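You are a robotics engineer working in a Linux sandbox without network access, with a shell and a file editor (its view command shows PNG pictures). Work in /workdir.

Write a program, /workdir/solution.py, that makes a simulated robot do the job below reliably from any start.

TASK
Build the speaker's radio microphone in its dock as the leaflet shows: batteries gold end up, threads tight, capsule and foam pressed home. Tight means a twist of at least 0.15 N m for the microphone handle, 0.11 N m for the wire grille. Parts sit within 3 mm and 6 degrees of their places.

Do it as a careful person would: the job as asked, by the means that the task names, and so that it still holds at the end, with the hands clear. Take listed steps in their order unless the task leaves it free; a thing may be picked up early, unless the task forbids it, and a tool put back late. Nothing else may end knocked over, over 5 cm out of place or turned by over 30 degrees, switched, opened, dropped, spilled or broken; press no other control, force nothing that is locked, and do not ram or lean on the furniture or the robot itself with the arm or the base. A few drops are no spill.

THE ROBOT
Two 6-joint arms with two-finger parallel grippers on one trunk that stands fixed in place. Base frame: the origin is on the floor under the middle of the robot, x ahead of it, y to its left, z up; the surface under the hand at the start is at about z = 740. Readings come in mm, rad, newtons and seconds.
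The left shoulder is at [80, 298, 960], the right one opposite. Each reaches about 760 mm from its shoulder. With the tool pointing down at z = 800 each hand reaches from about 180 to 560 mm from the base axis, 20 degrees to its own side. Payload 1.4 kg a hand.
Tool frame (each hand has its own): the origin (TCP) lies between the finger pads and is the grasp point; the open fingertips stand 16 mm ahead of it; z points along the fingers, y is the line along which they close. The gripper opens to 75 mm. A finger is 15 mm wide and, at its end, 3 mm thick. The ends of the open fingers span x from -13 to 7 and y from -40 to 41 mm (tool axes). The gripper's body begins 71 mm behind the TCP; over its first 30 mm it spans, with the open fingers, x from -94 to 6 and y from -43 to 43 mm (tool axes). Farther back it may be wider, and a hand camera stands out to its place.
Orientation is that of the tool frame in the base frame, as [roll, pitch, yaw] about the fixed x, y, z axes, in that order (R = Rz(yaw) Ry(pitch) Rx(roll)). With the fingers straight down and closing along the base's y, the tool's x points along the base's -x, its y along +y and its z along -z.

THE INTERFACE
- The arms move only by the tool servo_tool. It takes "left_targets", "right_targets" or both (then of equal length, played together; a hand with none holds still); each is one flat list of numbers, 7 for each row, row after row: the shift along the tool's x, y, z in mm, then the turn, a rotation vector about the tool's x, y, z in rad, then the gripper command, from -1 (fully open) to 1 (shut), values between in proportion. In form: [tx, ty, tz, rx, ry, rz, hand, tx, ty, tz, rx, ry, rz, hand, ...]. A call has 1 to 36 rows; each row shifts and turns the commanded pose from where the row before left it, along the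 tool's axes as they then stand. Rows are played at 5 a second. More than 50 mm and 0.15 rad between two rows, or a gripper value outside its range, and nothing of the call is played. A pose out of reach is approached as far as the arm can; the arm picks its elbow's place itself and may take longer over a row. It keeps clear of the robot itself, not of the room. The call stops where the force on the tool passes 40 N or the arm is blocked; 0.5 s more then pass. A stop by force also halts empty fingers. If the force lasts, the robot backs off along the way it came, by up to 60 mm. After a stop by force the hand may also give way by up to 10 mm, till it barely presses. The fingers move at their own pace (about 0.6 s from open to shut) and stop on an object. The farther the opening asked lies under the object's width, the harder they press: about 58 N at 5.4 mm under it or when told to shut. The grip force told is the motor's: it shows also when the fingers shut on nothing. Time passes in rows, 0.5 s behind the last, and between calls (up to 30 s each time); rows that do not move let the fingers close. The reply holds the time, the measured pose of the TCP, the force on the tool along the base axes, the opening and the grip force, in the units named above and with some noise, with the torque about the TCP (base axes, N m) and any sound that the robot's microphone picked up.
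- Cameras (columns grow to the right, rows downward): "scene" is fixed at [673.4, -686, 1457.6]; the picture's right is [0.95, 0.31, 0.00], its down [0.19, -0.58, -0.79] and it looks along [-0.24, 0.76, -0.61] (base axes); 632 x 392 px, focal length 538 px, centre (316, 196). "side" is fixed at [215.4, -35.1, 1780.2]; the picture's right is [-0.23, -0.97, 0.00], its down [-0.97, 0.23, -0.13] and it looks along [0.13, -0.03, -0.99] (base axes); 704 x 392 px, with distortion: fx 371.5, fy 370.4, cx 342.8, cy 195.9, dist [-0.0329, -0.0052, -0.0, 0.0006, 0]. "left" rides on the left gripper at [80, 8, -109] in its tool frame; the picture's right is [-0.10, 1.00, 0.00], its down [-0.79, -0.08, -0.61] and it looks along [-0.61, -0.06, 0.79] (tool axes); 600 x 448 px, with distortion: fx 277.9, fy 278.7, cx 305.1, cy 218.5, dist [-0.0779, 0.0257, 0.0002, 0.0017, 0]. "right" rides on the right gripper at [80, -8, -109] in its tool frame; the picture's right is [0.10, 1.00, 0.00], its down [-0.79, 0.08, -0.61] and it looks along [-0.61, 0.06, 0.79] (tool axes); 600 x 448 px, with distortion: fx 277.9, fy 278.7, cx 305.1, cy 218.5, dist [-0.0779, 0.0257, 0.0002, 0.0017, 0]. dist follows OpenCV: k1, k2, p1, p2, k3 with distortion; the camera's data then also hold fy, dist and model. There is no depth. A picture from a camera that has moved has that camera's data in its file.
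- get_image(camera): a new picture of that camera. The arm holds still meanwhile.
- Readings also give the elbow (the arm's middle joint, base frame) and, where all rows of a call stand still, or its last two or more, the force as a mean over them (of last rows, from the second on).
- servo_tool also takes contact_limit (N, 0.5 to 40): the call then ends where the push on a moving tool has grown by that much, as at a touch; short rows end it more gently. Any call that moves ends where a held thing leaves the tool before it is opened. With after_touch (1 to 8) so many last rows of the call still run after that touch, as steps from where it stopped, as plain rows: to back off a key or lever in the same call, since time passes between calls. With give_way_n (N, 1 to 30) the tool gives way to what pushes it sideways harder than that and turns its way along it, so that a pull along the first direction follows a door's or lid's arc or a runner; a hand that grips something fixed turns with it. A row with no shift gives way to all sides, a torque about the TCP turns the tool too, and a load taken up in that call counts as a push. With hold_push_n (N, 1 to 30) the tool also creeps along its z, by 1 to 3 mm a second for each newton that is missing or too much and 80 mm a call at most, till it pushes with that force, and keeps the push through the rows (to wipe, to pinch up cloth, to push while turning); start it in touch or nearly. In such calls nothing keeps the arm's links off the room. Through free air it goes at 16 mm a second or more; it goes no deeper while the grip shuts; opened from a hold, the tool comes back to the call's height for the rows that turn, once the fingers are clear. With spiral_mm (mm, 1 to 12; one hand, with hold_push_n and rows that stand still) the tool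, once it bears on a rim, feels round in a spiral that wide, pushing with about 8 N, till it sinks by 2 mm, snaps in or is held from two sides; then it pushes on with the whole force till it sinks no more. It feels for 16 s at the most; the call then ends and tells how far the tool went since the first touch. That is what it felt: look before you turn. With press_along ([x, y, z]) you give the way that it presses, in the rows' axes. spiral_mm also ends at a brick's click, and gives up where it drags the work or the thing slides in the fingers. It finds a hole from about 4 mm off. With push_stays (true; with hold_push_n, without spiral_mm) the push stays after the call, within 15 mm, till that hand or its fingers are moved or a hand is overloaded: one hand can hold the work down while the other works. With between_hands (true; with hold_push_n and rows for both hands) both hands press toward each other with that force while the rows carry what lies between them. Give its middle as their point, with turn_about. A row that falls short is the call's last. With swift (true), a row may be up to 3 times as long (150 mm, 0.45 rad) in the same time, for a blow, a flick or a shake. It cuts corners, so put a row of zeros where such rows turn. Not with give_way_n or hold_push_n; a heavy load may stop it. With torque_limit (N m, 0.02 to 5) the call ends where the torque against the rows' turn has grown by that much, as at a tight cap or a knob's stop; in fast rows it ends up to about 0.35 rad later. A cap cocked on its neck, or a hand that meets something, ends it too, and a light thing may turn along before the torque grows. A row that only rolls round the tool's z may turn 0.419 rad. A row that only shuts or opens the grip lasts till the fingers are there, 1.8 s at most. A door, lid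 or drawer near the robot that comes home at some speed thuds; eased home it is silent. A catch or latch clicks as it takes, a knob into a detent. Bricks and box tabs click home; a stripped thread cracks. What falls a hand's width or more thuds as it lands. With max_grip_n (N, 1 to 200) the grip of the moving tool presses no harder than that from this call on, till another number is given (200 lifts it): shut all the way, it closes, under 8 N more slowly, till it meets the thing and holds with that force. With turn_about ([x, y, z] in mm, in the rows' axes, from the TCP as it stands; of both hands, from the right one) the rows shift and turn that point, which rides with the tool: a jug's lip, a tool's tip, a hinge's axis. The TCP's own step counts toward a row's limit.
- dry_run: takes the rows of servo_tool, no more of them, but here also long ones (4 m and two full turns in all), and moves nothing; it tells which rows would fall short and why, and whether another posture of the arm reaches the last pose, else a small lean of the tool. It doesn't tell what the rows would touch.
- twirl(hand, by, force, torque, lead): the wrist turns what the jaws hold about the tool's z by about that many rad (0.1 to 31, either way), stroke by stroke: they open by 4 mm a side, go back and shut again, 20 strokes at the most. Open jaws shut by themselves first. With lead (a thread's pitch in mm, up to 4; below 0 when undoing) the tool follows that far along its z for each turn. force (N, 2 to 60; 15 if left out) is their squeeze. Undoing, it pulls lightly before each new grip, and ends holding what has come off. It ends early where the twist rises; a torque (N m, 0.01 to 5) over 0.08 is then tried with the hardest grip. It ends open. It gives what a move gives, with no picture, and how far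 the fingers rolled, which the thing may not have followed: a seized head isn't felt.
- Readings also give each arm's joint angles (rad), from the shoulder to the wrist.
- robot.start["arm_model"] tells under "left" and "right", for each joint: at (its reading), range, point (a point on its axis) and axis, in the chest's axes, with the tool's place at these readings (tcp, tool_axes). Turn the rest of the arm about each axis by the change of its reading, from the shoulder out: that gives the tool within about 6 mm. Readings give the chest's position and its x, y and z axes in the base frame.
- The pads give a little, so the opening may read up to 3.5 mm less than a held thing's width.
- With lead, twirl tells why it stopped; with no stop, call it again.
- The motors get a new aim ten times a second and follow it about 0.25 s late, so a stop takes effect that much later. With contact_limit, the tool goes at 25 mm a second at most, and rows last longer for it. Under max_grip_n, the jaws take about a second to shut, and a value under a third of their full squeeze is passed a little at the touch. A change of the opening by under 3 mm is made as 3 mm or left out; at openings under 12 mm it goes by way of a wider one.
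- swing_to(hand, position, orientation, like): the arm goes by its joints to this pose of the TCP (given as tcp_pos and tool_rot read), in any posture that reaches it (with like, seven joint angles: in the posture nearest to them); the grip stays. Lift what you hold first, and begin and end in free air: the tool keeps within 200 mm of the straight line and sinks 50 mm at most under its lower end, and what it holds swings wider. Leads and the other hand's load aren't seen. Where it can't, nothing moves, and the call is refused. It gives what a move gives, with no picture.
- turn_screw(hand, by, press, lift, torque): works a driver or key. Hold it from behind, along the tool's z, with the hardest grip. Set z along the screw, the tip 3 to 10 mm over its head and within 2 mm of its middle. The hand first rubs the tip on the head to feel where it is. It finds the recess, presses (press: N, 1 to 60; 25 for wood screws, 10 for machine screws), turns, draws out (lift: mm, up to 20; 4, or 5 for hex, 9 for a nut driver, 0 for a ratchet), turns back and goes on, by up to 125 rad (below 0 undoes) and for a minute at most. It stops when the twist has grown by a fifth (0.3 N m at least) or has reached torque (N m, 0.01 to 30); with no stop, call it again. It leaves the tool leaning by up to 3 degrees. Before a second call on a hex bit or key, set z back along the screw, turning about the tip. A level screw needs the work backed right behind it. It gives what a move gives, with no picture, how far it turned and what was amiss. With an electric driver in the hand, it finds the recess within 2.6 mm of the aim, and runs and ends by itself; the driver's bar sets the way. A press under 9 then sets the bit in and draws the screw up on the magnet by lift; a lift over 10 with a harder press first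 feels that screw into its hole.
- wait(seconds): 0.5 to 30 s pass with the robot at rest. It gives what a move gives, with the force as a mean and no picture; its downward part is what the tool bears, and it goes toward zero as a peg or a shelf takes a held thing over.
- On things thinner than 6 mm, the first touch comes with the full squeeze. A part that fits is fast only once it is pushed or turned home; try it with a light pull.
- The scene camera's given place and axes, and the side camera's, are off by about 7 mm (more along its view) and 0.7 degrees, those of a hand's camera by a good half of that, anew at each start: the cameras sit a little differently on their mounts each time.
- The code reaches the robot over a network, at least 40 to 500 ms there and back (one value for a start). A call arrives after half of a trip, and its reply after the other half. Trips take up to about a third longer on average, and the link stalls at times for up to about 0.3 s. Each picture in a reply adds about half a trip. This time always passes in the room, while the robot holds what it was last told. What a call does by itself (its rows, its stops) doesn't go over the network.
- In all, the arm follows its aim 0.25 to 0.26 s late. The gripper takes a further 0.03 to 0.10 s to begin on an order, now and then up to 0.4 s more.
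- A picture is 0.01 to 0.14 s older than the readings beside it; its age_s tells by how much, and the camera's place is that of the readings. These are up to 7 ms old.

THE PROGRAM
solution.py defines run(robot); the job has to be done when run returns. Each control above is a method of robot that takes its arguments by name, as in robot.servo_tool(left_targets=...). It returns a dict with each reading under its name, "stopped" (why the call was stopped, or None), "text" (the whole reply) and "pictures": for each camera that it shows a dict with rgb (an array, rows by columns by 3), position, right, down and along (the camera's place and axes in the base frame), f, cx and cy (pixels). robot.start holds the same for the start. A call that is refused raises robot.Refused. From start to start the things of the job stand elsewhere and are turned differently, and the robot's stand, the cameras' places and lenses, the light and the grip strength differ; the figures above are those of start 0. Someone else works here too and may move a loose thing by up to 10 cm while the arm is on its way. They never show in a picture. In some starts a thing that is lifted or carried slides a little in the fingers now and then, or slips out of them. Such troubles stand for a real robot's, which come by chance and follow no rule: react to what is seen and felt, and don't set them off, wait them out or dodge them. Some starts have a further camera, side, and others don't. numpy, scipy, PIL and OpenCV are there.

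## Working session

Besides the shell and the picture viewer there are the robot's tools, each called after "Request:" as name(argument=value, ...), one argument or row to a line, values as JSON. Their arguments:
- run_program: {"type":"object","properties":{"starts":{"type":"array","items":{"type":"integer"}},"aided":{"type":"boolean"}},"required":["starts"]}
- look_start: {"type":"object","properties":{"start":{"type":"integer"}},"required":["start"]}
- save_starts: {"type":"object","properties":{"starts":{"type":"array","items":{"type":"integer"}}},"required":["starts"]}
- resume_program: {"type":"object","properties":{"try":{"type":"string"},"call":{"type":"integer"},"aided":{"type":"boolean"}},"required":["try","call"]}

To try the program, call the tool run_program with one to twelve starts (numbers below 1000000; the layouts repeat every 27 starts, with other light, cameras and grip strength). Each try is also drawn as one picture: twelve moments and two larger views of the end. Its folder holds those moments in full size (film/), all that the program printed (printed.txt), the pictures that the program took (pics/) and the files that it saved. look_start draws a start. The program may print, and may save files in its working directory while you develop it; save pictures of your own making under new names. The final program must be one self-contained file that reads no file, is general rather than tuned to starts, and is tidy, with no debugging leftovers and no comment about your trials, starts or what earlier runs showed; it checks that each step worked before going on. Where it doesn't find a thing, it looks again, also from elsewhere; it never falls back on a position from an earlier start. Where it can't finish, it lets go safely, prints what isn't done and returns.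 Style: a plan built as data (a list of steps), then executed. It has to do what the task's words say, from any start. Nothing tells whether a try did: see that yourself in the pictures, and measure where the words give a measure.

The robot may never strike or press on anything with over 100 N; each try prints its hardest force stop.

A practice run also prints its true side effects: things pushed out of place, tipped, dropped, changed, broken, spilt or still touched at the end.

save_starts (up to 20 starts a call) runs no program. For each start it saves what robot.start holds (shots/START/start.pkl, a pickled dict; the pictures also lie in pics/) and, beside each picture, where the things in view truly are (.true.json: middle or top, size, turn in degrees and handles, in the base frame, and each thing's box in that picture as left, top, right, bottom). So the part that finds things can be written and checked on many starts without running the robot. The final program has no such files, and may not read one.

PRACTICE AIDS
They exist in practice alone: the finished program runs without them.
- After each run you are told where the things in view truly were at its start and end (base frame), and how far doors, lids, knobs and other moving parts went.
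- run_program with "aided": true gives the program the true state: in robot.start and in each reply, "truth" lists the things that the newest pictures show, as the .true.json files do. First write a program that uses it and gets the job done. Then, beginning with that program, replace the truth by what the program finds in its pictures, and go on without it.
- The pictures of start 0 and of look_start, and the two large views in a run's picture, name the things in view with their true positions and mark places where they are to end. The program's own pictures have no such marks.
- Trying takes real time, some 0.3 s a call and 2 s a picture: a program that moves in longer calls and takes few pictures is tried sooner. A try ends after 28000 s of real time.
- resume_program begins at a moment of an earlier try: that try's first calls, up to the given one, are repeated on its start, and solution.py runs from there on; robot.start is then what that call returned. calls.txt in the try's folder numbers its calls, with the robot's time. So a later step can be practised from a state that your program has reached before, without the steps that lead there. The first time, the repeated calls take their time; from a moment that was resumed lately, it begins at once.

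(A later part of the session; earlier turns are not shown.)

```bash
cd /workdir; cat src/h_finding.py
```

```text
# ---------------------------------------------------------------- finding things

SURVEY = [(290, 330, 980, 0, 0), (420, 340, 980, 15, 25), (380, 400, 980, -70, 10), (440, 190, 960, -40, 28),
          (400, 30, 950, -15, 25), (280, 30, 960, -55, 0), (270, 170, 970, 15, -3)]
SWEEPS = [((0, 0, 0), 0), ((25, 40, -15), 30), ((25, -40, -15), -25)]
SLOPES = {'dock': [0], 'barrel': [0, 90, 180], 'battery': [0, 90, 180], 'handle': [90, 0, 180], 'six-sided ring': [0],
          'channel ring': [0], 'capsule': [90, 180, 0], 'grille': [0, 79, 100, 119, 140, 159, 180],
          'foam': [0, 90, 120, 150, 180], 'cell holder': [0], 'capsule holder': [0]}
REVERSIBLE = ['barrel', 'battery', 'handle', 'capsule']
DEPTH = 220
FROM_ABOVE = (SPINS[::2, None, None] @ turn(Y, np.radians([[0], [-20], [-40]])) @ DOWN @ SPINS[::6]).reshape(-1, 4, 4)
Sighting = namedtuple('Sighting', 'score name view pixel attitude level')


def resting(shape, place, attitude=np.eye(4)):
    """The pose on the table with that attitude and the shape's middle over `place`."""
    lowest = apply(attitude, shape.points - shape.middle)[:, 2].min()
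    return frame([*place[:2], TABLE - lowest]) @ attitude @ frame(-shape.middle)


def attitudes(name, perched):
    """The ways in which a thing may rest on the table or on something else, each as a list of its turns."""
    shape = SHAPES[name]
    for slope in np.radians(range(0, 181 if shape.height > 10 else 91, 18) if perched else SLOPES[name]):
        if np.sin(slope) < .01:
            yield turn(Z, np.radians(np.arange(0, 360 / shape.folds, 12) if shape.folds else [0])) @ turn(Y, slope)
        else:
            rolls = turn(Z, np.arange(4) * np.pi / 2 / shape.folds if shape.folds else [0])
            yield (SPINS[:, None] @ turn(Y, slope) @ rolls).reshape(-1, 4, 4)


class Finder(Cell):
    """Finds things as patches of their colour that nothing known explains, and vets each find in other pictures."""

    def missing(self):
        return [t for t in self.things if t.pose is None]

    def recall(self, view):
        view.camera.parent.moved_to(view.reading)

    def return_to_now(self):
        for arm in self.arms:
            arm.read(self.reply)

    def under(self, view, pixel, shape, attitude, level=None):
        """The pose whose middle shows at that pixel, resting on the table or with the middle at that level."""
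        C = view.camera.world()
        ray = C[:3, :3] @ view.picture.ray(pixel)
        lowest = apply(resting(shape, (0, 0), attitude), shape.middle)[2]
        lift = max(level - lowest, 0) if level else 0
        return raised(resting(shape, C[:3, 3] + ray * (lowest + lift - C[2, 3]) / min(ray[2], -.05), attitude), lift)

    def explained(self, view, bodies):
        """The pixels that those bodies cover."""
        mask = np.zeros(view.picture.classes.shape, np.uint8)
        for body in bodies:
            for solid in body.shape.solids if body.known else ():
                P = apply(view.placed(body), solid.points)
                P = P[P[:, 2] > .5 * norm(P[:, :2])]
                if len(P) > 2:
                    cv2.fillConvexPoly(mask, cv2.convexHull(np.round(view.picture.pixel(P)).astype(np.int32)), 1)
        return cv2.dilate(mask, np.ones((5, 5), np.uint8)) > 0

    def blobs(self, picture, shape, free):
        """The boxes round patches of a shape's colours. Grey runs into white paper, so its dark part counts too."""
        mask = np.isin(picture.classes, shape.colours[shape.colours != OTHER]) & free
        masks, light, square, boxes = [mask], picture.tones[..., 0], np.ones((3, 3), np.uint8), np.zeros((0, 4))
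        if GREY in shape.colours and mask.any():
            masks.append(mask & (light < .7 * np.percentile(light[mask], 90)))
        for mask in masks:
            mask = cv2.morphologyEx(mask.astype(np.uint8), cv2.MORPH_CLOSE, square)
            if shape.radius > 20:
                mask = cv2.morphologyEx(mask, cv2.MORPH_OPEN, square)
            for *box, area in cv2.connectedComponentsWithStats(mask)[2][1:]:
                if area >= 20 and (np.abs(boxes - box).max(1) > max(box[2:]) / 4).all():
                    boxes = np.vstack([boxes, box])
        return boxes

    def patches(self, view, name, free):
        """The middles of the patches that have about the colour and size of that thing."""
        shape, pic, eye = SHAPES[name], view.picture, view.camera.world()[:3, 3]
        for u, v, w, h in self.blobs(pic, shape, free):
            pixel = np.array([u + (w - 1) / 2, v + (h - 1) / 2])
            middle = apply(self.under(view, pixel, shape, frame()), shape.middle)
            corners = unit(pic.ray(pixel + np.array([[-w, 0], [w, 0], [0, -h], [0, h]]) / 2))
            span = norm(corners[::2] - corners[1::2]).max() * norm(middle - eye)
            fits = .7 * min(shape.size, 2 * shape.radius) < span < 2.6 * shape.size
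            if fits and 120 < middle[0] < 820 and abs(middle[1]) < 620:
                yield pixel

    def sight(self, view, name, pixel, level=None):
        """The pose of that thing which fits best round a pixel."""
        shape, to_camera, found = SHAPES[name], inv(view.camera.world()), []
        sigma = [3, 3, 10, .15, .15, .15] if level else [3, 3, 5, .05, .05, .15]
        for rank, turns in enumerate(attitudes(name, level)):
            W = self.under(view, pixel, shape, turns[0], level)
            blockers, middle, tries = view.blockers(shape, to_camera @ W), apply(W, shape.middle), []
            reach = int(min(3 + .35 * shape.size * view.picture.focal[0] / apply(to_camera, middle)[2], 25))
            for attitude in turns:
                line = view.outline(shape, to_camera @ frame(middle) @ attitude @ frame(-shape.middle), blockers, 4)
                if line and line.share > .5:
                    tries.append((*view.search(line.pixels, line.normals, (reach / 3.5) ** 2 * np.eye(2)), attitude))
            for shift, _, attitude in sorted(tries, key=lambda t: -t[1])[:3]:
                W = self.under(view, pixel + shift, shape, attitude, level)
                A = adjoint(inv(W) @ frame(apply(W, shape.middle)))
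                fit = view.fit_shape(shape, to_camera @ W, blockers, A * np.square(sigma) @ A.T)
                if fit and fit.count > 20:
                    W = W @ step(fit.step)
                    found.append(Sighting(fit.score * fit.share ** .5 * (.93 if rank and not level else 1), name, view,
                                          view.picture.pixel(apply(to_camera @ W, shape.middle)),
                                          frame(R=W[:3, :3]) if level else attitude, level))
        return max(found, key=lambda s: s.score, default=None)

    def vet(self, thing, sighting, views, bar):
        """Takes a sighting into the belief, whichever way round fits better, if most pictures bear it out."""
        before, view = self.belief.snapshot(), sighting.view
        best, best_score = before, .55 if sighting.level else bar
        for attitude in (sighting.attitude, sighting.attitude @ DOWN)[:1 + (thing.name in REVERSIBLE)]:
            self.belief.restore(before)
            self.recall(view)
            thing.lay(self.under(view, sighting.pixel, thing.shape, attitude, sighting.level), 60, .2)
            if sighting.level:
                thing.loosen(thing.spread([0, 0, 8, .15, .15, 0], frame(thing.middle())))
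            view.pin(thing, sighting.pixel, 2)
            scores = []
            for other in sorted(views, key=lambda v: (v.camera is not view.camera, norm(v.reading - view.reading))):
                self.recall(other)
                other.track(thing)
                if other.shows(thing):
                    scores.append(other.seen[thing].score)
            if np.sum(np.array(scores) > bar) >= max(2, .55 * len(scores)) and np.mean(scores) > best_score:
                best, best_score = self.belief.snapshot(), np.mean(scores)
        self.belief.restore(best)

    def hunt(self, views, names):
        """Looks on the table for the missing things of those names."""
        sightings = []
        for view in views:
            self.recall(view)
            free = ~self.explained(view, view.bodies)
            for name in dict.fromkeys(t.name for t in self.missing() if t.name in names):
                sightings += [self.sight(view, name, pixel) for pixel in self.patches(view, name, free)]
        vetted = []
        for s in sorted((s for s in sightings if s and s.score > .4), key=lambda s: -s.score):
            thing = next((t for t in self.missing() if t.name == s.name), None)
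            if thing and vetted.count(thing) < 10:
                self.recall(s.view)
                middles = [apply(s.view.placed(t), t.shape.middle) for t in self.known()]
                if all(norm(np.cross(m, unit(s.view.picture.ray(s.pixel)))) > 12 for m in middles):
                    vetted.append(thing)
                    self.vet(thing, s, views, .45 if s.name in FIXTURES else .52)
        self.return_to_now()

    def crossings(self, views, thing):
        """The likeliest places, on the table or on a thing, where lines of sight to patches of a part's colour meet."""
        lines, places, colours = [], [], set(thing.shape.colours) - {OTHER}
        for view in views:
            self.recall(view)
            alike = [body for body in view.bodies if colours & set(body.shape.colours)]
            C, pixels = view.camera.world(), self.patches(view, thing.name, ~self.explained(view, alike))
            lines += [(C[:3, 3], unit(C[:3, :3] @ view.picture.ray(pixel))) for pixel in pixels]
        for eye, ray in lines:
            P = eye + np.outer((TABLE + np.arange(4, 220, 3) - eye[2]) / min(ray[2], -.05), ray)
            support = sum(np.exp(-(2 * norm(np.cross(P - e, r)) / thing.shape.size) ** 2) for e, r in lines)
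            gaps = [P[:, 2] - TABLE - 15] + [t.shape.gap(apply(inv(t.world()), P)) for t in self.known()]
            support *= np.min(gaps, 0) < thing.shape.size + 5
            support *= ((P[:, :2] > self.low - 100) & (P[:, :2] < self.high + 100)).all(1)
            places.append((support.max(), P[support.argmax()]))
        self.return_to_now()
        best = []
        for support, place in sorted(places, key=lambda p: -p[0]):
            if support > 1.3 and all(norm(place - other) > 15 for other in best):
                best.append(place)
        return best[:4]

    def sight_jointly(self, views, name, place, perched):
        """The pose of that thing near a place which fits best in the nearest pictures taken together."""
        shape, steps, lookouts, found = SHAPES[name], np.arange(-18, 18.1, 1.5), [], []
        shifts = np.stack(np.meshgrid(steps, steps, steps if perched else [0]), -1).reshape(-1, 3)
        for view in views:
            self.recall(view)
            C, pic = inv(view.camera.world()), view.picture
            middle, blockers = apply(C, place), view.blockers(shape, C @ frame(place - shape.middle))
            if middle[2] > 50 and pic.inside(pic.pixel(middle), 15) and not view.hidden(middle[None], blockers)[0]:
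                offsets = np.round(pic.pixel(apply(C, place + shifts)) - pic.pixel(middle)).astype(int).clip(-40, 40)
                lookouts.append((norm(middle), view, C, blockers, offsets))
        lookouts = sorted(lookouts, key=lambda lookout: lookout[0])[:5]
        for attitude in np.concatenate(list(attitudes(name, perched))) if len(lookouts) > 1 else ():
            W = frame(place) @ attitude @ frame(-shape.middle) if perched else resting(shape, place, attitude)
            total = np.zeros(len(shifts))
            for _, view, C, blockers, offsets in lookouts:
                if line := view.outline(shape, C @ W, blockers, 4):
                    reach = np.abs(offsets).max()
                    fits = cv2.dilate(view.picture.match(line.pixels, line.normals, reach), np.ones((3, 3)))
                    total += fits[offsets[:, 1] + reach, offsets[:, 0] + reach] * line.share ** .5
            _, view, C, _, _ = lookouts[0]
            middle = apply(W, shape.middle) + shifts[total.argmax()]
            found.append(Sighting(total.max() / len(lookouts) * (.9 if perched else 1), name, view,
                                  view.picture.pixel(apply(C, middle)), attitude, middle[2] if perched else None))
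        return max(found, key=lambda s: s.score, default=None)

    def sight_fallen(self, views, thing, place):
        """The best sightings of a part near a place, on the table and on top of something."""
        perches = [True] if place[2] > TABLE + thing.shape.size + 15 else [True, False]
        sightings = [self.sight_jointly(views, thing.name, place, perched) for perched in perches]
        self.return_to_now()
        return sorted((s for s in sightings if s and s.score > .3), key=lambda s: -s.score)

    def hunt_fallen(self, views, thing):
        """Looks for a part that may lie anyhow, or lean or lie on something, and takes close pictures to make sure."""
        leads = [(self.sight_fallen(views, thing, place), place) for place in self.crossings(views, thing)]
        for _, place in sorted((lead for lead in leads if lead[0]), key=lambda lead: -lead[0][0].score)[:2]:
            if thing.pose is None:
                close = self.inspect(place)
                for sighting in self.sight_fallen(views + close, thing, place):
                    if thing.pose is None:
                        self.vet(thing, sighting, close, .45)
                self.return_to_now()

    def sweep(self, shift, yaw):
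        """Pictures of the whole table from both hands."""
        views = []
        for arm in self.arms:
            self.park(self.other(arm))
            arm.opening = FULL_OPENING
            for x, y, z, heading, tilt in SURVEY:
                q = arm.ik(frame(np.add([x, y * arm.side, z], shift)) @ turn(Z, np.radians(heading + yaw) * arm.side)
                           @ turn(Y, -np.radians(tilt)) @ DOWN)
                if arm.room(q) > .02 and self.clearance(arm, q[None], FULL_OPENING)[0] > 20:
                    self.travel(arm, q)
                    views.append(self.look(arm))
        return views

    def measure_field(self, views):
        """The field is where the things stand, widened to both sides as far as the table shows bare wood."""
        known = self.known()
        middles = np.array([t.middle()[:2] for t in known])
        self.low, self.high = middles.min(0), middles.max(0)
        self.high[0] = max(t.middle()[0] + t.shape.radius * (t.pose[2, 2] > .9) for t in known)
        xs, ys = np.arange(self.low[0], self.low[0] + DEPTH, 6), np.arange(-480, 480, 6)
        P = np.stack(np.meshgrid(xs, ys, [TABLE]), -1).reshape(-1, 3)
        bare = np.min([t.shape.gap(apply(inv(t.world()), P)) for t in known], 0) < 12
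        for view in views:
            self.recall(view)
            Q = apply(inv(view.camera.world()), P)
            uv = view.picture.pixel(Q)
            bare |= (Q[:, 2] > .7 * norm(Q[:, :2])) & view.picture.inside(uv) & (view.picture.class_at(uv) == WOOD)
        ends = np.r_[-480, ys[bare.reshape(len(ys), -1).mean(1) < .9], 480]
        self.low[1] = min(self.low[1], ends[ends < self.low[1]].max(initial=-480) + 12)
        self.high[1] = max(self.high[1], ends[ends > self.high[1]].min(initial=480) - 12)
        self.return_to_now()

    def seek(self, views):
        """One picture does not tell how a fallen grille lies, so it is sought in several at once."""
        for _ in range(2):
            self.hunt(views, set(SHAPES) - {'grille'})
        for thing in self.missing():
            if thing.name in PARTS[1:]:
                self.hunt_fallen(views, thing)

    def survey(self, views, sweeps):
        """Seeks what is missing in those pictures, and then in new ones as long as a part is still missing."""
        views = list(views)
        self.seek(views)
        for shift, yaw in sweeps:
            if any(thing.pose is None for thing in self.parts):
                views += self.sweep(shift, yaw)
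                self.seek(views[-4 * len(SURVEY):])
        return views

    def inspect(self, place):
        """Pictures of a place from as different sides as the nearer arm can take."""
        arm = min(self.arms, key=lambda arm: norm(place - arm.base.pose[:3, 3]))
        self.park(self.other(arm))
        arm.opening = FULL_OPENING
        Q = arm.ik(frame(place) @ FROM_ABOVE @ frame(-140 * Z))
        Q = Q[arm.room(Q) > .05]
        Q = Q[self.clearance(arm, Q, FULL_OPENING) > 25] if len(Q) else Q
        eyes = apply(arm.fk(Q), arm.camera.pose[:3, 3])
        novelty, views = 100 + norm((eyes - place)[:, :2]) / 2, []
        for _ in range(3 * (len(Q) > 0)):
            i = (novelty - 15 * norm(Q - arm.q)).argmax()
            novelty = np.minimum(novelty, norm(eyes - eyes[i]))
            self.travel(arm, Q[i])
            views.append(self.look(arm))
        return views

    def review(self, places):
        """Looks at those places, forgets the things that are not where they were, and seeks them.

        What sits on a forgotten thing is taken to have gone with it. A joined part counts as loose again only if it
        turns up well away from its seat or, while it is not yet fast, askew.
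        """
        views, doubted = [view for place in places for view in self.inspect(place)], []
        for thing in self.known():
            scores = [v.seen[thing].score for v in views if v.shows(thing)]
            if thing.known and scores and np.median(scores) < (.25 if thing.stacked and thing.done else .45):
                doubted.append((thing, thing.parent, thing.pose, thing.world()))
                thing.pose = None
        self.survey(views, SWEEPS)
        for thing, parent, pose, before in doubted:
            if thing.pose is None:
                unmoved = parent or thing.name not in PARTS[1:]
            else:
                moved = norm(thing.middle() - apply(before, thing.shape.middle))
                askew = moved > 4 or abs(thing.world()[:3, 2] @ before[:3, 2]) < .985
                unmoved = parent and moved < 20 and (thing.done or thing.turned or thing.snapped or not askew)
            if unmoved:
                thing.put(parent, pose, [1, 1, 1, .02, .02, .1])
            elif parent or len(self.stack()) == 1:
                thing.done = False
        for thing in self.things:
            thing.done &= not thing.stacked or thing.parent.done
```

```bash
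cd /workdir; cat src/i_planning.py
```

```text
# ---------------------------------------------------------------- choosing grasps

PITCHES = np.radians([0, 7, -7, *range(15, 136, 15), *range(-15, -136, -15)])
PAD_SPOTS = [(0, 0), (0, 6), (0, 11), (2, 13), (-2, 13)]
HOP, SHOVE = 7., 35.
# A part may be laid down at these slopes, at these costs. The grille tends to roll away, unless its BALL lies in the
# CRADLE that the bore of the capsule holder makes.
LYING = {90: 1, 79: 14, 119: 12}
BALL, CRADLE = 28.6 * Z, 38.3 * Z
TIP, TIP_CORNERS = frame([-.5, 0, -15.2]), [[-6, 0, 15.2], [6.6, 0, 15.2]]
Hold = namedtuple('Hold', 'pose cost slant')
Grip = namedtuple('Grip', 'width give force holds leeway inside', defaults=[2.2, False])
Goal = namedtuple('Goal', 'pose rise')
Grasps = namedtuple('Grasps', 'poses cost slant grip opening')
Choice = namedtuple('Choice', 'cost arm grasp grip opening direct')


def across(*heights):
    return [Hold(frame(h * Z) @ turn(Y, pitch) @ DOWN @ frame([-x, 0, -ahead]), ahead / 12 + .1 * i, abs(pitch))
            for i, h in enumerate(heights) for pitch in PITCHES for x, ahead in PAD_SPOTS]


def endwise(length):
    return [Hold(frame(length / 2 * Z) @ turn(X, side * np.pi / 2) @ frame([-x, 0, -ahead]), 4 + ahead / 12, np.pi)
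            for side in (-1, 1) for x, ahead in PAD_SPOTS]


def by_wall(radius):
    """One fingertip in the bore, only half way down, so that the ring can start onto the neck."""
    tips = [(frame([0, side * radius, 4.6 + 3 * abs(pitch)]) @ turn(Y, pitch) @ DOWN, pitch)
            for side in (-1, 1) for pitch in np.radians([0, -7, 7, -15])]
    return [Hold(tip @ frame([1, 0, -15.2]), 0, abs(pitch)) for tip, pitch in tips]


# A part is joined in its first grip, slanted by SLANTS at most if that can be helped; a second grip only shifts it.
GRIPS = {
    'dock': [Grip(62, 5, 58, across(24))],
    'barrel': [Grip(36, 5, 45, across(56, 42))],
    'battery': [Grip(13.4, 4, 25, across(42, 28)), Grip(50, 5, 15, endwise(50))],
    'handle': [Grip(38, 5, 58, across(66, 45))],
    'six-sided ring': [Grip(8, 6, 10, by_wall(18), leeway=1.2, inside=True), Grip(44, 16, 4, across(5))],
    'channel ring': [Grip(39.7, 5, 15, across(5))],
    'capsule': [Grip(22.4, 4, 45, across(20)), Grip(32, 5, 20, endwise(32))],
    'grille': [Grip(47.4, 6, 40, across(27))],
    'foam': [Grip(58.5, 20, 3, across(20))],
}
SLANTS = {'dock': .9, 'barrel': .7, 'battery': .7, 'handle': 1.6, 'six-sided ring': .3, 'channel ring': .6,
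          'capsule': 1.6, 'grille': .6, 'foam': .8}


def grasps(name, grip, spare):
    """Tool poses on a part, by spin and kind, with the cost of each and each kind's slant to the part's axis."""
    shape, opening = SHAPES[name], min(grip.width + spare, FULL_OPENING)
    G, cost, slant = (np.array(column, float) for column in zip(*grip.holds))
    cost, balls = np.tile(cost, (len(SPINS), 1)), hand_balls(opening)
    if shape.folds == 6:
        # The pads go on the flats, whereas gaps are measured to the corners.
        cost[np.arange(len(SPINS)) % 4 != 2], balls = np.inf, hand_balls(opening + 7)
    clear = grip.inside | ((shape.gap(apply(G, balls[:, :3])) - balls[:, 3]).min(1) > 1)
    return Grasps(SPINS[:, None] @ G[clear], cost[:, clear], slant[clear], grip, opening)


def headroom(shape, W, T):
    """How far the hand must rise from T for its fingertips to clear a shape at W."""
    top = apply(W, shape.skin)[..., 2].max(-1)
    return np.maximum(top - apply(T, TIP_CORNERS)[..., 2].min(-1) + 14, 40)


def sunk(T, opening):
    """How far the hand would reach into the table at each tool pose."""
    balls = hand_balls(opening)
    lowest = (T[..., 2, :3] @ balls[:, :3].T - balls[:, 3] * np.where(balls[:, 3] > 4, 1.5, 1)).min(-1)
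    return TABLE + .4 - lowest - T[..., 2, 3]


class Planner(Finder):
    """Finds the hand and grasp that bring a part to its goal, by way of the table where no single grasp serves."""

    def strain(self, arm, T, rise, opening, weight=0):
        """A cost for working at each tool pose and `rise` above it; endless where that cannot be done."""
        fine = (sunk(T, opening) <= 0) & (T[..., 2, 2] < .05)
        T, rise = T[fine], np.broadcast_to(rise, fine.shape)[fine]
        cost = np.full(fine.shape, np.inf)
        if len(T):
            lifted = arm.ik(raised(T, rise))
            room = np.minimum(arm.room(arm.ik(T)), arm.room(lifted))
            tight = 8 * np.maximum(.15 - room, 0) + 300 * np.maximum(.045 - room, 0)
            askew = 2 * (1 + T[:, 2, 2]) + 30 * np.maximum(np.abs(T[:, 2, 1]) - .12, 0)
            sagging = 200 * np.maximum(arm.sag(lifted, weight) - MOST_SAG, 0) if weight > 5 else 0
            cost[fine] = np.where(room > .006, tight + askew + sagging, np.inf)
        return cost

    def crowding(self, arm, T, rise, opening, own=(), close=()):
        """A cost for the nearness of things on the way down to each tool pose; fingers may come near `close` ones."""
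        gap = np.full(len(T), np.inf)
        for share in (0, .5, 1):
            q = np.nan_to_num(arm.ik(raised(T, share * np.asarray(rise))))
            gap = np.minimum(gap, self.clearance(arm, q, opening, [*own, *close], alone=True))
        balls = hand_balls(opening)
        for thing in close:
            if thing not in own:
                gaps = thing.shape.gap(apply(inv(thing.world()) @ raised(T, 3), balls[:, :3])) - balls[:, 3]
                gap = np.minimum(gap, (gaps + np.where(balls[:, 3] < 4, 3, -3)).min(1).clip(max=5) * 3 - 6)
        return np.where(gap > 0, np.maximum(14 - gap, 0) / 5 + 3 * np.maximum(4 - gap, 0), np.inf)

    def workable(self, arm, T, rise, opening, own=(), close=(), weight=0):
        cost = self.strain(arm, T, rise, opening, weight)
        fine = np.isfinite(cost)
        if fine.any():
            cost[fine] += self.crowding(arm, T[fine], np.broadcast_to(rise, fine.shape)[fine], opening, own, close)
        return cost

    def free_spots(self, thing, margin):
        """Places on the table among the things, with the gap that a thing's middle would have there."""
        xs = np.arange(self.low[0] + margin / 6, min(self.high[0] - margin, self.low[0] + DEPTH), 12)
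        ys = np.arange(self.low[1] + margin, self.high[1] - margin, 12)
        P = np.stack(np.meshgrid(xs, ys, [TABLE + 5]), -1).reshape(-1, 3)
        others = [t for t in self.known() if t is not thing and not t.parent]
        gaps = [norm((P - t.middle())[:, :2]) - t.shape.radius - 45 * (t.name == 'dock')
                if t.pose[2, 2] > .9 and t.name in PARTS else t.shape.gap(apply(inv(t.pose), P)) for t in others]
        return P, np.min([np.full(len(P), 500), *gaps], 0)

    def way_stations(self, thing):
        """Poses in which a part may be set down to be taken anew, upright or lying, each with a cost."""
        P, gap = self.free_spots(thing, max(thing.shape.radius, 25))
        gap = gap - max(thing.shape.size, 30)
        reach = np.sort([norm((P - arm.base.pose[:3, 3])[:, :2]) for arm in self.arms], 0)
        cost = np.maximum(45 - gap, 0) / 12 + np.maximum(reach[1] - 430, 0) / 120 + np.abs(reach[0] - 380) / 150
        cost += sum(3 * (norm((P - place)[:, :2]) < 50) for place in thing.stops) + np.where(gap < 8, np.inf, 0)
        stations, upright = [], thing.world()[2, 2] > .9
        for rank in range(8):
            i = cost.argmin()
            if np.isfinite(cost[i]):
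                extra = max(45 - gap[i], 0) / 12
                stations.append((resting(thing.shape, P[i]), extra))
                stations += [(resting(thing.shape, P[i], spin @ turn(Y, np.radians(slope))), extra + risk + 9 * upright)
                             for spin in SPINS[::3] for slope, risk in LYING.items()
                             if slope in SLOPES[thing.name] and rank < 3]
                cost[norm(P - P[i]) < 70] = np.inf
        holder = self.things[-1]
        if thing.name == 'grille' and not upright and holder.known:
            extra = 1 + sum(3 * (norm((holder.middle() - place)[:2]) < 30) for place in thing.stops)
            stations += [(holder.pose @ frame(CRADLE) @ spin @ turn(Y, slope) @ frame(-BALL), extra)
                         for spin in SPINS for slope in np.radians([83, 95, 110, 125])]
        return stations

    def strains(self, thing, pose, grasp):
        """By arm, spin and kind of grasp, the cost of holding the part at that pose."""
        T = pose @ grasp.poses
        rise = headroom(thing.shape, pose, T)
        return np.array([self.strain(arm, T, rise, grasp.opening, thing.shape.weight) for arm in self.arms])

    def lodging(self, thing, pose, grasp):
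        """Likewise for a way station, where it may be turned about its axis at will; the easiest turns are tried."""
        costs = []
        for arm, cost in zip(self.arms, self.strains(thing, pose, grasp)):
            easiest = np.argsort(cost, 0)[:6:2], np.arange(cost.shape[1])
            cost, fine = cost[easiest], np.isfinite(cost[easiest])
            if fine.any():
                T = pose @ grasp.poses[easiest][fine]
                cost[fine] += self.crowding(arm, T, headroom(thing.shape, pose, T), grasp.opening, [thing])
            costs.append(cost.min(0, keepdims=True))
        return np.array(costs)

    def finishes(self, thing, goal, grasp):
        """Likewise for its goal, where it may be turned about its axis as its seat allows."""
        slant, T = SLANTS[thing.name], goal.pose @ grasp.poses
        rise, fit = np.maximum(headroom(thing.shape, goal.pose, T), goal.rise), grasp.slant < 1.9
        cost = np.full((2, *rise.shape), np.inf)
        for a, arm in enumerate(self.arms):
            cost[a][:, fit] = self.workable(arm, T[:, fit], rise[:, fit], grasp.grip.width + 8, [thing], self.stack(),
                                            thing.shape.weight)
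        cost += np.where(grasp.slant > slant, 11 + 3 * (grasp.slant - slant), 4 * (grasp.slant / slant) ** 2)
        return np.minimum(cost, np.roll(cost, 12, 1)) if thing.name == 'barrel' else cost.min(1, keepdims=True)

    def detours(self, thing, goal):
        """The way stations, each with the cost of going on from there to the goal."""
        stations, grasp = self.way_stations(thing), grasps(thing.name, GRIPS[thing.name][0], 16)
        onward = end = self.finishes(thing, goal, grasp).min(1, keepdims=True)
        there = [self.lodging(thing, pose, grasp) + extra for pose, extra in stations]
        for _ in range(2):
            rest = [(cost + grasp.cost.min(0) + onward).min() + HOP for cost in there]
            onward = np.min([end] + [cost + r for cost, r in zip(there, rest)], 0)
        return [(pose, extra + r) for (pose, extra), r in zip(stations, rest) if np.isfinite(r)]

    def cheapest(self, thing, grasp, onward, best, direct):
        """Improves on a choice if one of these grasps, with that cost of going on, can."""
        W, near = thing.world(), self.stack() if thing.parent else ()
        for arm, total in zip(self.arms, self.strains(thing, W, grasp) + grasp.cost + onward):
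            order = np.argsort(total, None)
            for first in range(0, len(order), 100):
                i = np.unravel_index(order[first:first + 100], total.shape)
                if total[i][0] < best.cost:
                    T = W @ grasp.poses[i]
                    cost = total[i] + self.crowding(arm, T, headroom(thing.shape, W, T), grasp.opening, [thing], near)
                    for failed in thing.failed_grasps:
                        cost += 5 * ((np.abs(T - failed) * [40, 40, 40, 1]).max((1, 2)) < 25)
                    if cost.min() < best.cost:
                        best = Choice(cost.min(), arm, grasp.poses[i][cost.argmin()], grasp.grip, grasp.opening, direct)
        return best

    def choose(self, thing, goal=None):
        """The best way to take a part for that goal or, with none, to set it aside; and where it may be set down."""
        kinds = [(grasps(thing.name, grip, spare), penalty)
                 for grip in GRIPS[thing.name] for spare, penalty in ((20, 0), (9, 4))]
        best, stations = Choice(np.inf, None, None, None, None, False), []
        for grasp, penalty in kinds[:2] if goal else ():
            if best.cost > penalty + 2:
                best = self.cheapest(thing, grasp, self.finishes(thing, goal, grasp) + penalty, best, True)
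        if best.cost > HOP + 2:
            stations = self.detours(thing, goal) if goal else self.way_stations(thing)
            for grasp, penalty in kinds if stations else ():
                if best.cost > HOP + penalty + 2:
                    onward = [self.lodging(thing, pose, grasp) + rest for pose, rest in stations]
                    best = self.cheapest(thing, grasp, np.min(onward, 0) + penalty, best, False)
        return best, stations

    def hindrance(self, thing, goal, cost):
        """A loose part without which this one could be taken at a much lower cost."""
        loose = [t for t in self.known() if t.name in PARTS[1:] and t is not thing and not t.parent]
        for other in sorted(loose, key=lambda t: norm(t.middle() - thing.middle()))[:3]:
            pose, other.pose = other.pose, None
            freed = self.choose(thing, goal)[0].cost
            other.pose = pose
            if freed + HOP + 3 < cost and self.choose(other)[0].cost < 10:
                return other
        return None

    def leeway(self, thing, shift=np.zeros(3)):
        """The gap that a part would have to the other things if it were shifted."""
        P = apply(thing.world(), thing.shape.skin) + shift
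        return min(t.shape.gap(apply(inv(t.world()), P)).min() for t in self.known() if t is not thing)

    def best_shove(self, thing):
        """The arm, its first pose and the stroke with which shut fingertips push a part into the open."""
        middle, top = thing.middle(), apply(thing.world(), thing.shape.skin)[:, 2].max()
        turns, best, best_cost = FROM_ABOVE @ TIP, None, 40
        for way in SPINS[:, :3, 0]:
            end = (middle + SHOVE * way)[:2]
            in_field = (end > self.low).all() and (end < self.high).all()
            if in_field and self.leeway(thing, 10 * way) > self.leeway(thing) - 2:
                gain = min(self.leeway(thing, SHOVE * way), 25) - 8 * abs(way @ thing.world()[:3, 2])
                for extra, level in ((0, max(top - 7, middle[2])), (3, middle[2] - 2)):
                    line = np.r_[middle[:2], level] - np.outer(np.arange(80), way)
                    T = frame(line[(thing.shape.gap(apply(inv(thing.world()), line)) > 10).argmax()]) @ turns
                    for arm in self.arms:
                        cost = self.workable(arm, T, 45, 0) + extra - gain
                        if cost.min() < best_cost:
                            cost += self.workable(arm, frame((SHOVE + 5) * way) @ T, 45, 0, [thing])
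                            if cost.min() < best_cost:
                                best, best_cost = (arm, T[cost.argmin()], (SHOVE + 5) * way), cost.min()
        return best

    def shadow(self, thing, P):
        """What it would cost to fetch a part with the microphone standing at each of those places."""
        grip = next(grip for grip in GRIPS[thing.name] if not grip.inside)
        grasp, costs = grasps(thing.name, grip, 12), [np.full(len(P), 40)]
        T = thing.world() @ grasp.poses
        for arm in self.arms:
            hop = np.clip((norm((P - arm.base.pose[:3, 3])[:, :2]) - 420) / 100, 0, 1)
            cost = self.strain(arm, T, 40, grasp.opening) + grasp.cost
            fine = np.flatnonzero(np.isfinite(cost))
            fine = fine[::len(fine) // 150 + 1]
            if len(fine):
                poses, askew = T.reshape(-1, 4, 4)[fine], grasp.slant[fine % T.shape[1]] > SLANTS[thing.name]
                cost = cost.ravel()[fine] + self.crowding(arm, poses, 40, grasp.opening, [thing, self.dock])
                centres, r = arm.balls(arm.ik(poses), grasp.opening)
                centres, r = centres[:, r > 6], r[r > 6]
                for C, c, regrasp in zip(centres, cost, askew):
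                    width = np.where(C[:, 2] - r < TABLE + 25, 56, 28) + r - 300 * (C[:, 2] > TABLE + 270)
                    gap = (norm(P[:, None, :2] - C[:, :2]) - width).min(1)
                    hindered = np.where(gap > 4, np.maximum(30 - gap, 0) / 10, 30)
                    costs.append(c + hindered + HOP * np.maximum(hop, regrasp))
        return np.min(costs, 0)

    def site(self, dock):
        """Where the dock should stand: in good reach from above, and out of the way to the other parts."""
        P, gap = self.free_spots(dock, 56)
        P, gap = np.vstack([P[gap > 64], dock.middle()]), np.r_[gap[gap > 64], 100]
        reach = np.min([norm((P - arm.base.pose[:3, 3])[:, :2]) for arm in self.arms], 0)
        cost = np.maximum(reach - 330, 0) ** 2 / 400 + np.maximum(270 - reach, 0) / 5
        cost += np.maximum(90 - gap, 0) / 10 + np.maximum(290 - P[:, 0], 0) / 8
        cost[:-1] += HOP
        for thing in self.known():
            if thing.name in PARTS[1:]:
                cost += self.shadow(thing, P)
        return frame([*P[cost.argmin(), :2], TABLE])
```

```bash
cd /workdir; cat src/j_handling.py src/k_mating.py
```

```text
# ---------------------------------------------------------------- picking and placing

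class Handler(Planner):
    def refit(self, view, thing):
        """Seeks a held part that has slid or swung in the fingers."""
        pose, tries, down = thing.pose, [], -thing.parent.world()[2, :3] * [1, 0, 1]
        for slide in (0, 16, 32):
            for swing in np.radians(np.arange(-60, 61, 12)):
                thing.pose = turn(Y, swing) @ frame(slide * down) @ pose
                fit = view.fit(thing, 6 * thing.play())
                oddity = .15 * abs(swing) + slide / 400
                tries.append((fit.score * fit.share ** .2 - oddity if fit else 0, thing.pose))
        score, moved = max(tries, key=lambda t: t[0])
        thing.pose = pose
        if score > max(view.seen[thing].score + .1, .45):
            thing.pose, thing.sighted = moved, False
            thing.loosen(6 * thing.play())
            view.track(thing)

    def find_socket(self, view):
        """The dock's turn shows by its socket alone, so that is sought all round."""
        (_, M, blockers), doubt = view.setting(self.dock), np.diag([.5, .5, .3, 0, 0, .08]) ** 2
        angles = np.radians(range(-84, 90, 12))
        fits = [(view.fit_shape(SOCKET, M @ turn(Z, a), blockers, doubt, False), a) for a in angles]
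        score, angle = max([(0, 0)] + [(fit.score, a + fit.step[5]) for fit, a in fits if fit and fit.count > 20])
        if score > .5 and abs(angle) > .04:
            self.dock.pose = self.dock.pose @ turn(Z, angle)
            self.dock.loosen(self.dock.spread([0, 0, 0, 0, 0, .03]))

    def belies(self, view, thing):
        """Tells whether a picture speaks against a thing's place. The dock is also borne out by what stands on it."""
        witnesses = self.stack() if thing is self.dock else [thing]
        return view.shows(thing, .3) and all(view.seen[t].score < .35 for t in witnesses if view.shows(t, .3))

    def confirm(self, arm, *things):
        """Takes a picture, and makes sure that those things and the load, unless squashed, are where they should be."""
        for _ in range(2):
            if arm.load and not arm.holds():
                raise Setback(f'the {arm.load.name} has slipped out')
            view, load = self.look(arm), arm.load if arm.load and arm.grip.give < 10 else None
            if view.shows(load, .15) and view.seen[load].score < .45 and not load.shape.ball:
                self.refit(view, load)
            astray = [t for t in (load, *things) if self.belies(view, t)]
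            if not astray:
                if self.stack() == [self.dock] and view.shows(self.dock, .3):
                    self.find_socket(view)
                return view
            self.call('wait', seconds=1)
        raise Setback(f'the {astray[0].name} is not where it should be')

    def locate(self, arm, thing):
        """Looks at a part till it stands still, and takes it to lie the other way round if it shows better so."""
        for _ in range(4):
            before = thing.middle()
            view = self.confirm(arm, thing)
            if norm(thing.middle() - before) < 4:
                break
        if thing.name in REVERSIBLE and not thing.parent and view.shows(thing):
            belief, score = self.belief.snapshot(), view.seen[thing].score
            thing.lay(thing.pose @ turn(Y, np.pi, thing.shape.middle), 6, .15)
            view.track(thing)
            if not view.shows(thing) or view.seen[thing].score < score + .12:
                self.belief.restore(belief)

    def come_down(self, arm, goal):
        """Lowers the open hand, the last stretch slowly."""
        self.slide(arm, raised(goal, 9), .45)
        self.slide(arm, goal, .15)
        self.settle(arm, goal, 3, 3)
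        self.settle(arm, goal, 5, 2)
        if norm((arm.world() - goal)[:3, 3]) > 6:
            raise Setback(f'something is in the way of the {arm.name} hand')

    def pick(self, thing, choice):
        """Takes a part up; tells whether it still lay as the grasp was chosen for."""
        arm, planned = choice.arm, thing.world() @ choice.grasp
        self.park(self.other(arm))
        arm.opening = choice.opening
        rise = headroom(thing.shape, thing.world(), planned)
        self.travel(arm, arm.reach(raised(planned, rise)))
        self.locate(arm, thing)
        if norm(unstep(inv(planned) @ thing.world() @ choice.grasp) * [1, 1, 1, 40, 40, 40]) > 12:
            return False
        self.settle(arm, raised(thing.world() @ choice.grasp, rise), 4, 2)
        self.come_down(arm, thing.world() @ choice.grasp)
        self.confirm(arm, thing)
        goal = thing.world() @ choice.grasp
        self.settle(arm, goal, choice.grip.leeway, 4)
        self.clasp(arm, choice.grip)
        if not arm.holds():
            raise Setback(f'the {thing.name} was missed')
        held = inv(arm.world()) @ thing.world()
        axis, middle = held[:3, 2], apply(held, thing.shape.middle)
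        squared = unit(axis * ([0, 1, 0] if abs(axis[1]) > .7 else [1, 0, 1]))
        aside = apply(inv(choice.grasp), thing.shape.middle)[1]
        swings = np.multiply([.01 + abs(aside) / 400, .025, .03], not thing.shape.ball)
        thing.put(arm, frame((aside - middle[1]) * Y) @ turn(np.cross(axis, squared), 1., middle) @ held,
                  [1, .3 + abs(aside) / 25, .8, *swings], frame(middle))
        arm.load, thing.seat = thing, None
        self.slide(arm, raised(goal, rise), .5)
        self.settle(arm, raised(goal, rise), 6, 2)
        self.confirm(arm)
        return True

    def carry(self, arm, poses, rise, cost=0):
        """Brings the held part over the best of those poses, and tells which that is."""
        thing = arm.load
        T = poses @ inv(thing.pose)
        drop = np.clip(sunk(T, arm.width + 8) + .01, 0, 6)
        rises = np.maximum(headroom(thing.shape, poses, T), rise)
        cost = cost + drop + self.workable(arm, raised(T, drop), rises - drop, arm.width + 8, [thing], self.stack(),
                                           thing.shape.weight)
        cost += .3 * np.abs(np.nan_to_num(arm.ik(T)[:, 5]))
        i = cost.argmin()
        if not np.isfinite(cost[i]):
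            raise Setback(f'the {thing.name} cannot be put there as it is held')
        self.travel(arm, arm.reach(raised(T[i], rise)))
        return i

    def line_up(self, arm, goal):
        """Holds the hand at a goal that each new picture may correct."""
        for _ in range(3):
            self.slide(arm, goal(), .3)
            self.settle(arm, goal(), 1.1, 3)
            self.confirm(arm, self.dock)
            if arm.miss(goal()) < 1.8:
                break

    def let_go(self, arm, thing, spare=16):
        """Opens, and lifts the hand clear of the part."""
        self.open(arm, arm.grip.width + spare if arm.grip else arm.opening)
        arm.load = None
        self.slide(arm, raised(arm.world(), headroom(thing.shape, thing.world(), arm.world())), .45)

    def set_down(self, arm, stations, blind=False):
        """Puts the held part on the table at the best of those poses, each given with a cost."""
        thing = arm.load
        poses = np.concatenate([pose @ SPINS for pose, _ in stations])
        pose = poses[self.carry(arm, poses, 40, np.repeat([cost for _, cost in stations], len(SPINS)))]
        if not blind:
            self.confirm(arm)
        self.slide(arm, raised(pose, 8) @ inv(thing.pose), .45)
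        if thing.shape.ball and not blind:
            self.line_up(arm, lambda: raised(pose, 4) @ inv(thing.pose))
        goal = pose @ inv(thing.pose)
        self.settle(arm, raised(goal, 6), 3, 1)
        self.slide(arm, raised(goal, -2.5), .12, free=False, push=thing.shape.ball * 1.5)
        self.follow(arm, [arm.q], free=False, push=arm.burden() + .5)
        thing.lay(pose, 3, .06)
        thing.stops.append(thing.middle())
        self.let_go(arm, thing)
        self.confirm(arm, thing)

    def shove(self, thing):
        """Pushes a part that lies hemmed in out into the open, or tips one that stands on its head, if it can."""
        low = not thing.parent and thing.middle()[2] < TABLE + 55
        if low and (self.leeway(thing) < 12 or thing.pose[2, 2] < -.9) and (shove := self.best_shove(thing)):
            arm, first, stroke = shove
            self.park(self.other(arm))
            arm.opening = 0
            self.travel(arm, arm.reach(raised(first, 45)))
            self.confirm(arm, thing)
            self.come_down(arm, first)
            self.slide(arm, frame(stroke) @ first, .12, free=False)
            thing.pose = None
            raise Setback(f'the {thing.name} had to be pushed clear')

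    def fetch(self, thing, goal):
        """Gets a part into a hand that can take it to its goal."""
        for _ in range(8):
            part, (choice, stations) = thing, self.choose(thing, goal)
            if choice.cost > 2.5 * HOP and (other := self.hindrance(thing, goal, choice.cost)):
                part, (choice, stations) = other, self.choose(other)
            if choice.cost > 3.5 * HOP:
                self.shove(thing)
            if not choice.arm:
                raise Setback(f'no hand can take the {thing.name}')
            part.failed_grasps.append(part.world() @ choice.grasp)
            taken = self.pick(part, choice)
            part.failed_grasps.pop()
            if taken and choice.direct:
                return choice.arm
            if taken:
                self.set_down(choice.arm, stations)
        raise Setback(f'the {thing.name} does not come into a fit grasp')

    def free_hand(self, arm, blind):
        """Sets down what the hand still holds, in a steady pose if it can, opens it and lifts it clear."""
        thing = arm.load
        if thing and (not arm.holds() or 'left the tool' in str(self.reply.get('stopped'))):
            thing.pose = thing.parent = arm.load = None
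        if arm.grip and not arm.load:
            self.open(arm, arm.width + 14)
        self.back_off(arm)
        if arm.load:
            stations, hanging = self.way_stations(thing), SPINS[::6] @ DOWN @ frame(R=thing.pose[:3, :3])
            anyhow = [(resting(thing.shape, pose[:3, 3], attitude), cost + 40)
                      for pose, cost in stations if pose[2, 2] > .9 for attitude in hanging]
            self.set_down(arm, stations + anyhow, blind)
# ---------------------------------------------------------------- joining parts

# Heights over a part's seat: where it meets the rim, where the hand leaves it, and where it then lies.
# A `captive` part cannot fall off once it is at the rim, and `overhang` is how far something stands up into it there.
Mate = namedtuple('Mate', 'mouth release rest captive overhang push', defaults=[False, 0, 1.5])
MATES = {
    'barrel': Mate(20.3, 0, 0),
    'battery': Mate(38, 18, 0),
    'handle': Mate(11, 3.5, 3.5, True, 12, 2),
    'six-sided ring': Mate(26.6, 22.4, 0, True),
    'channel ring': Mate(18.3, 0, 0, True),
    'capsule': Mate(8.6, .6, .6),
    'grille': Mate(8.7, 4, 4, True, 23),
    'foam': Mate(24, 1, 1, True, 14),
}
TAMPING = Mate(29, 5, 0, True, push=2)
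ROUND = turn(Z, np.arange(16) * np.pi / 4)[:, :3, 0]


class Builder(Handler):
    def jostle(self):
        """After a touch the dock may have shifted, and the barrel has come back upright in it."""
        for thing in self.stack():
            if thing.name == 'dock':
                thing.loosen(thing.spread([.7, .7, 0, 0, 0, .01]))
            elif thing.name == 'barrel':
                thing.put(thing.parent, thing.seat, [.3, .3, .2, .004, .004, .025])

    def insert(self, arm, mate, seat, held):
        """Lowers a part with a light push, and rocks it round wherever it catches.

        `seat` tells the part's goal in the room and `held` its pose in the hand, as the newest pictures have them.
        A captive part that seems to stay high is left to the next step, for its thread may have caught already.
        """
        def tool(level, lean=np.zeros(3)):
            return raised(seat() @ frame(R=rot(lean)), level) @ inv(held())

        def height():
            return (arm.world() @ held() - seat())[2, 3]

        def sink(level):
            path = [arm.reach(tool(h)) for h in (level + 2, level, level)]
            self.follow(arm, path, .2, free=False, push=np.outer([0, 0, -push], Z))

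        def rock(angle):
            leans = [*angle * ROUND, np.zeros(3)]
            self.follow(arm, [arm.reach(tool(height() - 1, lean)) for lean in leans], .5, free=False, push=push)

        if mate.overhang:
            self.line_up(arm, lambda: tool(mate.mouth + mate.overhang + 6))
        for attempt in range(4):
            self.line_up(arm, lambda: tool(mate.mouth + 5))
            level, stalls, push = mate.mouth - 1, 0, mate.push + .6 * attempt
            sink(level)
            while stalls < 2 and height() > mate.release + 1.5:
                before = height()
                if before > level - 2:
                    rock(.09 if before > mate.mouth - 6 else .025)
                level = max(height() - 7, mate.release)
                if height() > mate.release + 1.5:
                    sink(level)
                stalls = 0 if height() < before - 2 else stalls + 1
            if height() < min(mate.release + 3.5, mate.mouth - 2.2):
                return
            self.jostle()
        if not mate.captive or height() > mate.mouth + 5:
            raise Setback('the part does not go in')

    def place(self, thing, host, seat):
        """Takes a part to its seat on the host and leaves it there."""
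        mate = MATES[thing.name]
        rise = mate.mouth + mate.overhang + 18 - mate.release
        arm = self.fetch(thing, Goal(raised(host.world() @ seat, mate.release), rise))
        if arm.grip.inside and apply(inv(thing.pose), TIP_CORNERS)[:, 2].min() < 2.5:
            raise Setback('a fingertip reaches too far into the ring')
        seats = seat @ (SPINS[::12] if thing.name == 'barrel' else SPINS)
        seat = seats[self.carry(arm, raised(host.world() @ seats, mate.release), rise)]
        self.confirm(arm, self.dock)
        self.heard = ''
        self.insert(arm, mate, lambda: host.world() @ seat, lambda: thing.pose)
        self.follow(arm, [arm.q], free=False, push=arm.burden() + .5)
        thing.seat, thing.turned, thing.snapped = seat, 0., 'snap' in self.heard
        thing.put(host, raised(seat, mate.rest), [.3, .3, .6, .008, .008, .1])
        self.jostle()
        self.let_go(arm, thing, 8 if thing.name == 'battery' else 14)

    def check(self, thing):
        self.confirm(self.active, thing)

    def hover(self, thing, level, opening, rise, shunned=()):
        """Brings a hand over a part on the stack, its fingers parted along none of the `shunned` lines.

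        Tells which hand, and its pose on the part with the fingertips at that level.
        """
        T = frame(apply(thing.world(), level * Z)) @ SPINS[:, None] @ turn(Y, PITCHES[:4]) @ DOWN @ TIP
        T = T.reshape(-1, 4, 4)
        cost = 25 * (1 + T[:, 2, 2]) + sum(8 * (T[:, :3, 1] @ line) ** 4 for line in shunned)
        costs = [cost + self.workable(arm, T, rise, opening, self.stack())
                 + .3 * norm(np.nan_to_num(arm.ik(T)) - arm.q) for arm in self.arms]
        a, i = np.unravel_index(np.argmin(costs), np.shape(costs))
        if not np.isfinite(costs[a][i]):
            raise Setback(f'no hand can press on the {thing.name}')
        arm, touch = self.arms[a], inv(thing.world()) @ T[i]
        self.park(self.other(arm))
        arm.opening = opening
        self.travel(arm, arm.reach(raised(T[i], rise)))
        return arm, touch

    def tamp(self, thing, opening):
        """Sees that a ring has slid down the neck; if it hangs, fingertips stroke it down, on other sides each time."""
        lines = []
        for attempt in range(4):
            if attempt:
                arm, touch = self.hover(thing, thing.shape.height, opening, 48, lines)
                lines.append(arm.world()[:3, 1])
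                self.insert(arm, TAMPING, thing.world, lambda: inv(touch))
                self.jostle()
                self.slide(arm, raised(thing.world() @ touch, 48), .45)
            view = self.look(self.active)
            if view.shows(thing, .2) and view.seen[thing].score > .5:
                return
        raise Setback(f'the {thing.name} does not come to its seat')

    def best_stroke(self, thing, opening):
        """The arm and the longest run of tool poses, clockwise, in which a hand can turn a part on the stack."""
        level, count, best = GRIPS[thing.name][0].holds[0].pose[2, 3], 60, (0, None, None)
        upright = frame(thing.world()[:3, 3])
        for arm in self.arms:
            for pitch in PITCHES[:4].tolist() + [-PITCHES[3], .5, -.5]:
                T = upright @ turn(Z, -np.arange(count) * 2 * np.pi / count) @ frame(level * Z) @ turn(Y, pitch) @ DOWN
                fine = np.isfinite(self.workable(arm, T, 6, opening, self.stack()))
                for first in np.flatnonzero(fine & ~np.roll(fine, 1)):
                    length = np.roll(fine, -first).argmin()
                    worth = length / (1 + 5 * abs(pitch))
                    if worth > best[0] and length > 5:
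                        best = worth, arm, np.roll(T, -first, 0)[:length]
        if best[1] is None:
            raise Setback(f'no hand can turn the {thing.name}')
        return best[1:]

    def screw(self, thing, torque):
        """Runs a part down its thread stroke by stroke, and tightens it till the wrist feels the torque."""
        grip = GRIPS[thing.name][0]._replace(force=58)
        opening = grip.width + 14
        arm, stroke = self.best_stroke(thing, opening)
        rises = headroom(thing.shape, thing.world(), stroke)
        entry = (self.strain(arm, stroke, rises, opening).clip(max=50) + np.arange(len(stroke)) / 100).argmin()
        self.park(self.other(arm))
        arm.opening = opening
        self.travel(arm, arm.reach(raised(stroke[entry], rises[entry])))
        stroke = inv(frame(thing.world()[:3, 3])) @ stroke
        self.confirm(arm, thing)
        stroke = frame(thing.world()[:3, 3]) @ stroke
        self.come_down(arm, stroke[entry])
        path = np.array([arm.reach(T) for T in stroke])
        for _ in range(60):
            at = norm(path - arm.q).argmin()
            if at:
                self.follow(arm, path[at - 1::-1])
            self.clasp(arm, grip)
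            if not arm.holds():
                raise Setback(f'the {thing.name} is not where it should be turned')
            tight = self.stroke(arm, thing, path, torque)
            self.open(arm, opening)
            if tight or thing.turned > 30:
                break
        thing.put(thing.parent, thing.seat, [.3, .3, .5, .006, .006, .1])
        self.jostle()
        self.let_go(arm, thing, 14)
        if not tight:
            thing.seat = None
            raise Setback(f'the thread of the {thing.name} does not take')
        self.confirm(arm, thing)

    def stroke(self, arm, thing, path, torque):
        """One turn of the wrist; the push keeps the dock from turning along. Tells whether the thread is tight."""
        at, slack = 0., 9
        while at < len(path) - 1.6:
            before = at
            if slack > 6:
                self.follow(arm, path[int(at) + 1:], free=False, push=4, torque_limit=.1)
                at, slack = float(norm(path - arm.q).argmin()), 0
            else:
                at += .55
                self.follow(arm, [path[int(at)] + at % 1 * (path[int(at) + 1] - path[int(at)])], free=False, push=13)
                slack = 0 if arm.twist > .12 else slack + 1
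                if arm.twist > torque:
                    self.follow(arm, [arm.q], free=False)
                    return True
            thing.turned += (at - before) * np.pi / 30
        self.follow(arm, [arm.q], free=False)
        return False

    def press(self, thing, opening):
        """Presses a part home with the fingertips, harder and harder till it snaps."""
        arm, touch = self.hover(thing, thing.shape.height - opening / 10, opening, 25)
        self.confirm(arm, thing)
        touch = thing.world() @ touch
        self.slide(arm, raised(touch, 6), .3)
        self.settle(arm, raised(touch, 6), 1.5)
        self.heard = ''
        self.slide(arm, raised(touch, -4), .1, free=False)
        q, level, push = arm.q, arm.world()[2, 3], 0.
        proud = level - touch[2, 3]
        while arm.force[2] < (14 if thing.snapped else 34) and push < 52 and arm.world()[2, 3] > level - 16:
            push += 4 if arm.force[2] < 26 else 2
            self.follow(arm, [q], .3, free=False, push=push)
            thing.snapped |= 'snap' in self.heard
        pressed = thing.snapped or (arm.force[2] >= 34 and proud < 3)
        self.follow(arm, [q], .5, free=False)
        thing.put(thing.parent, thing.seat, [.3, .3, .5, .006, .006, .1])
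        self.jostle()
        self.slide(arm, raised(touch, 30), .45)
        if not pressed:
            raise Setback(f'the {thing.name} did not take the push')
        self.confirm(arm, thing)
```

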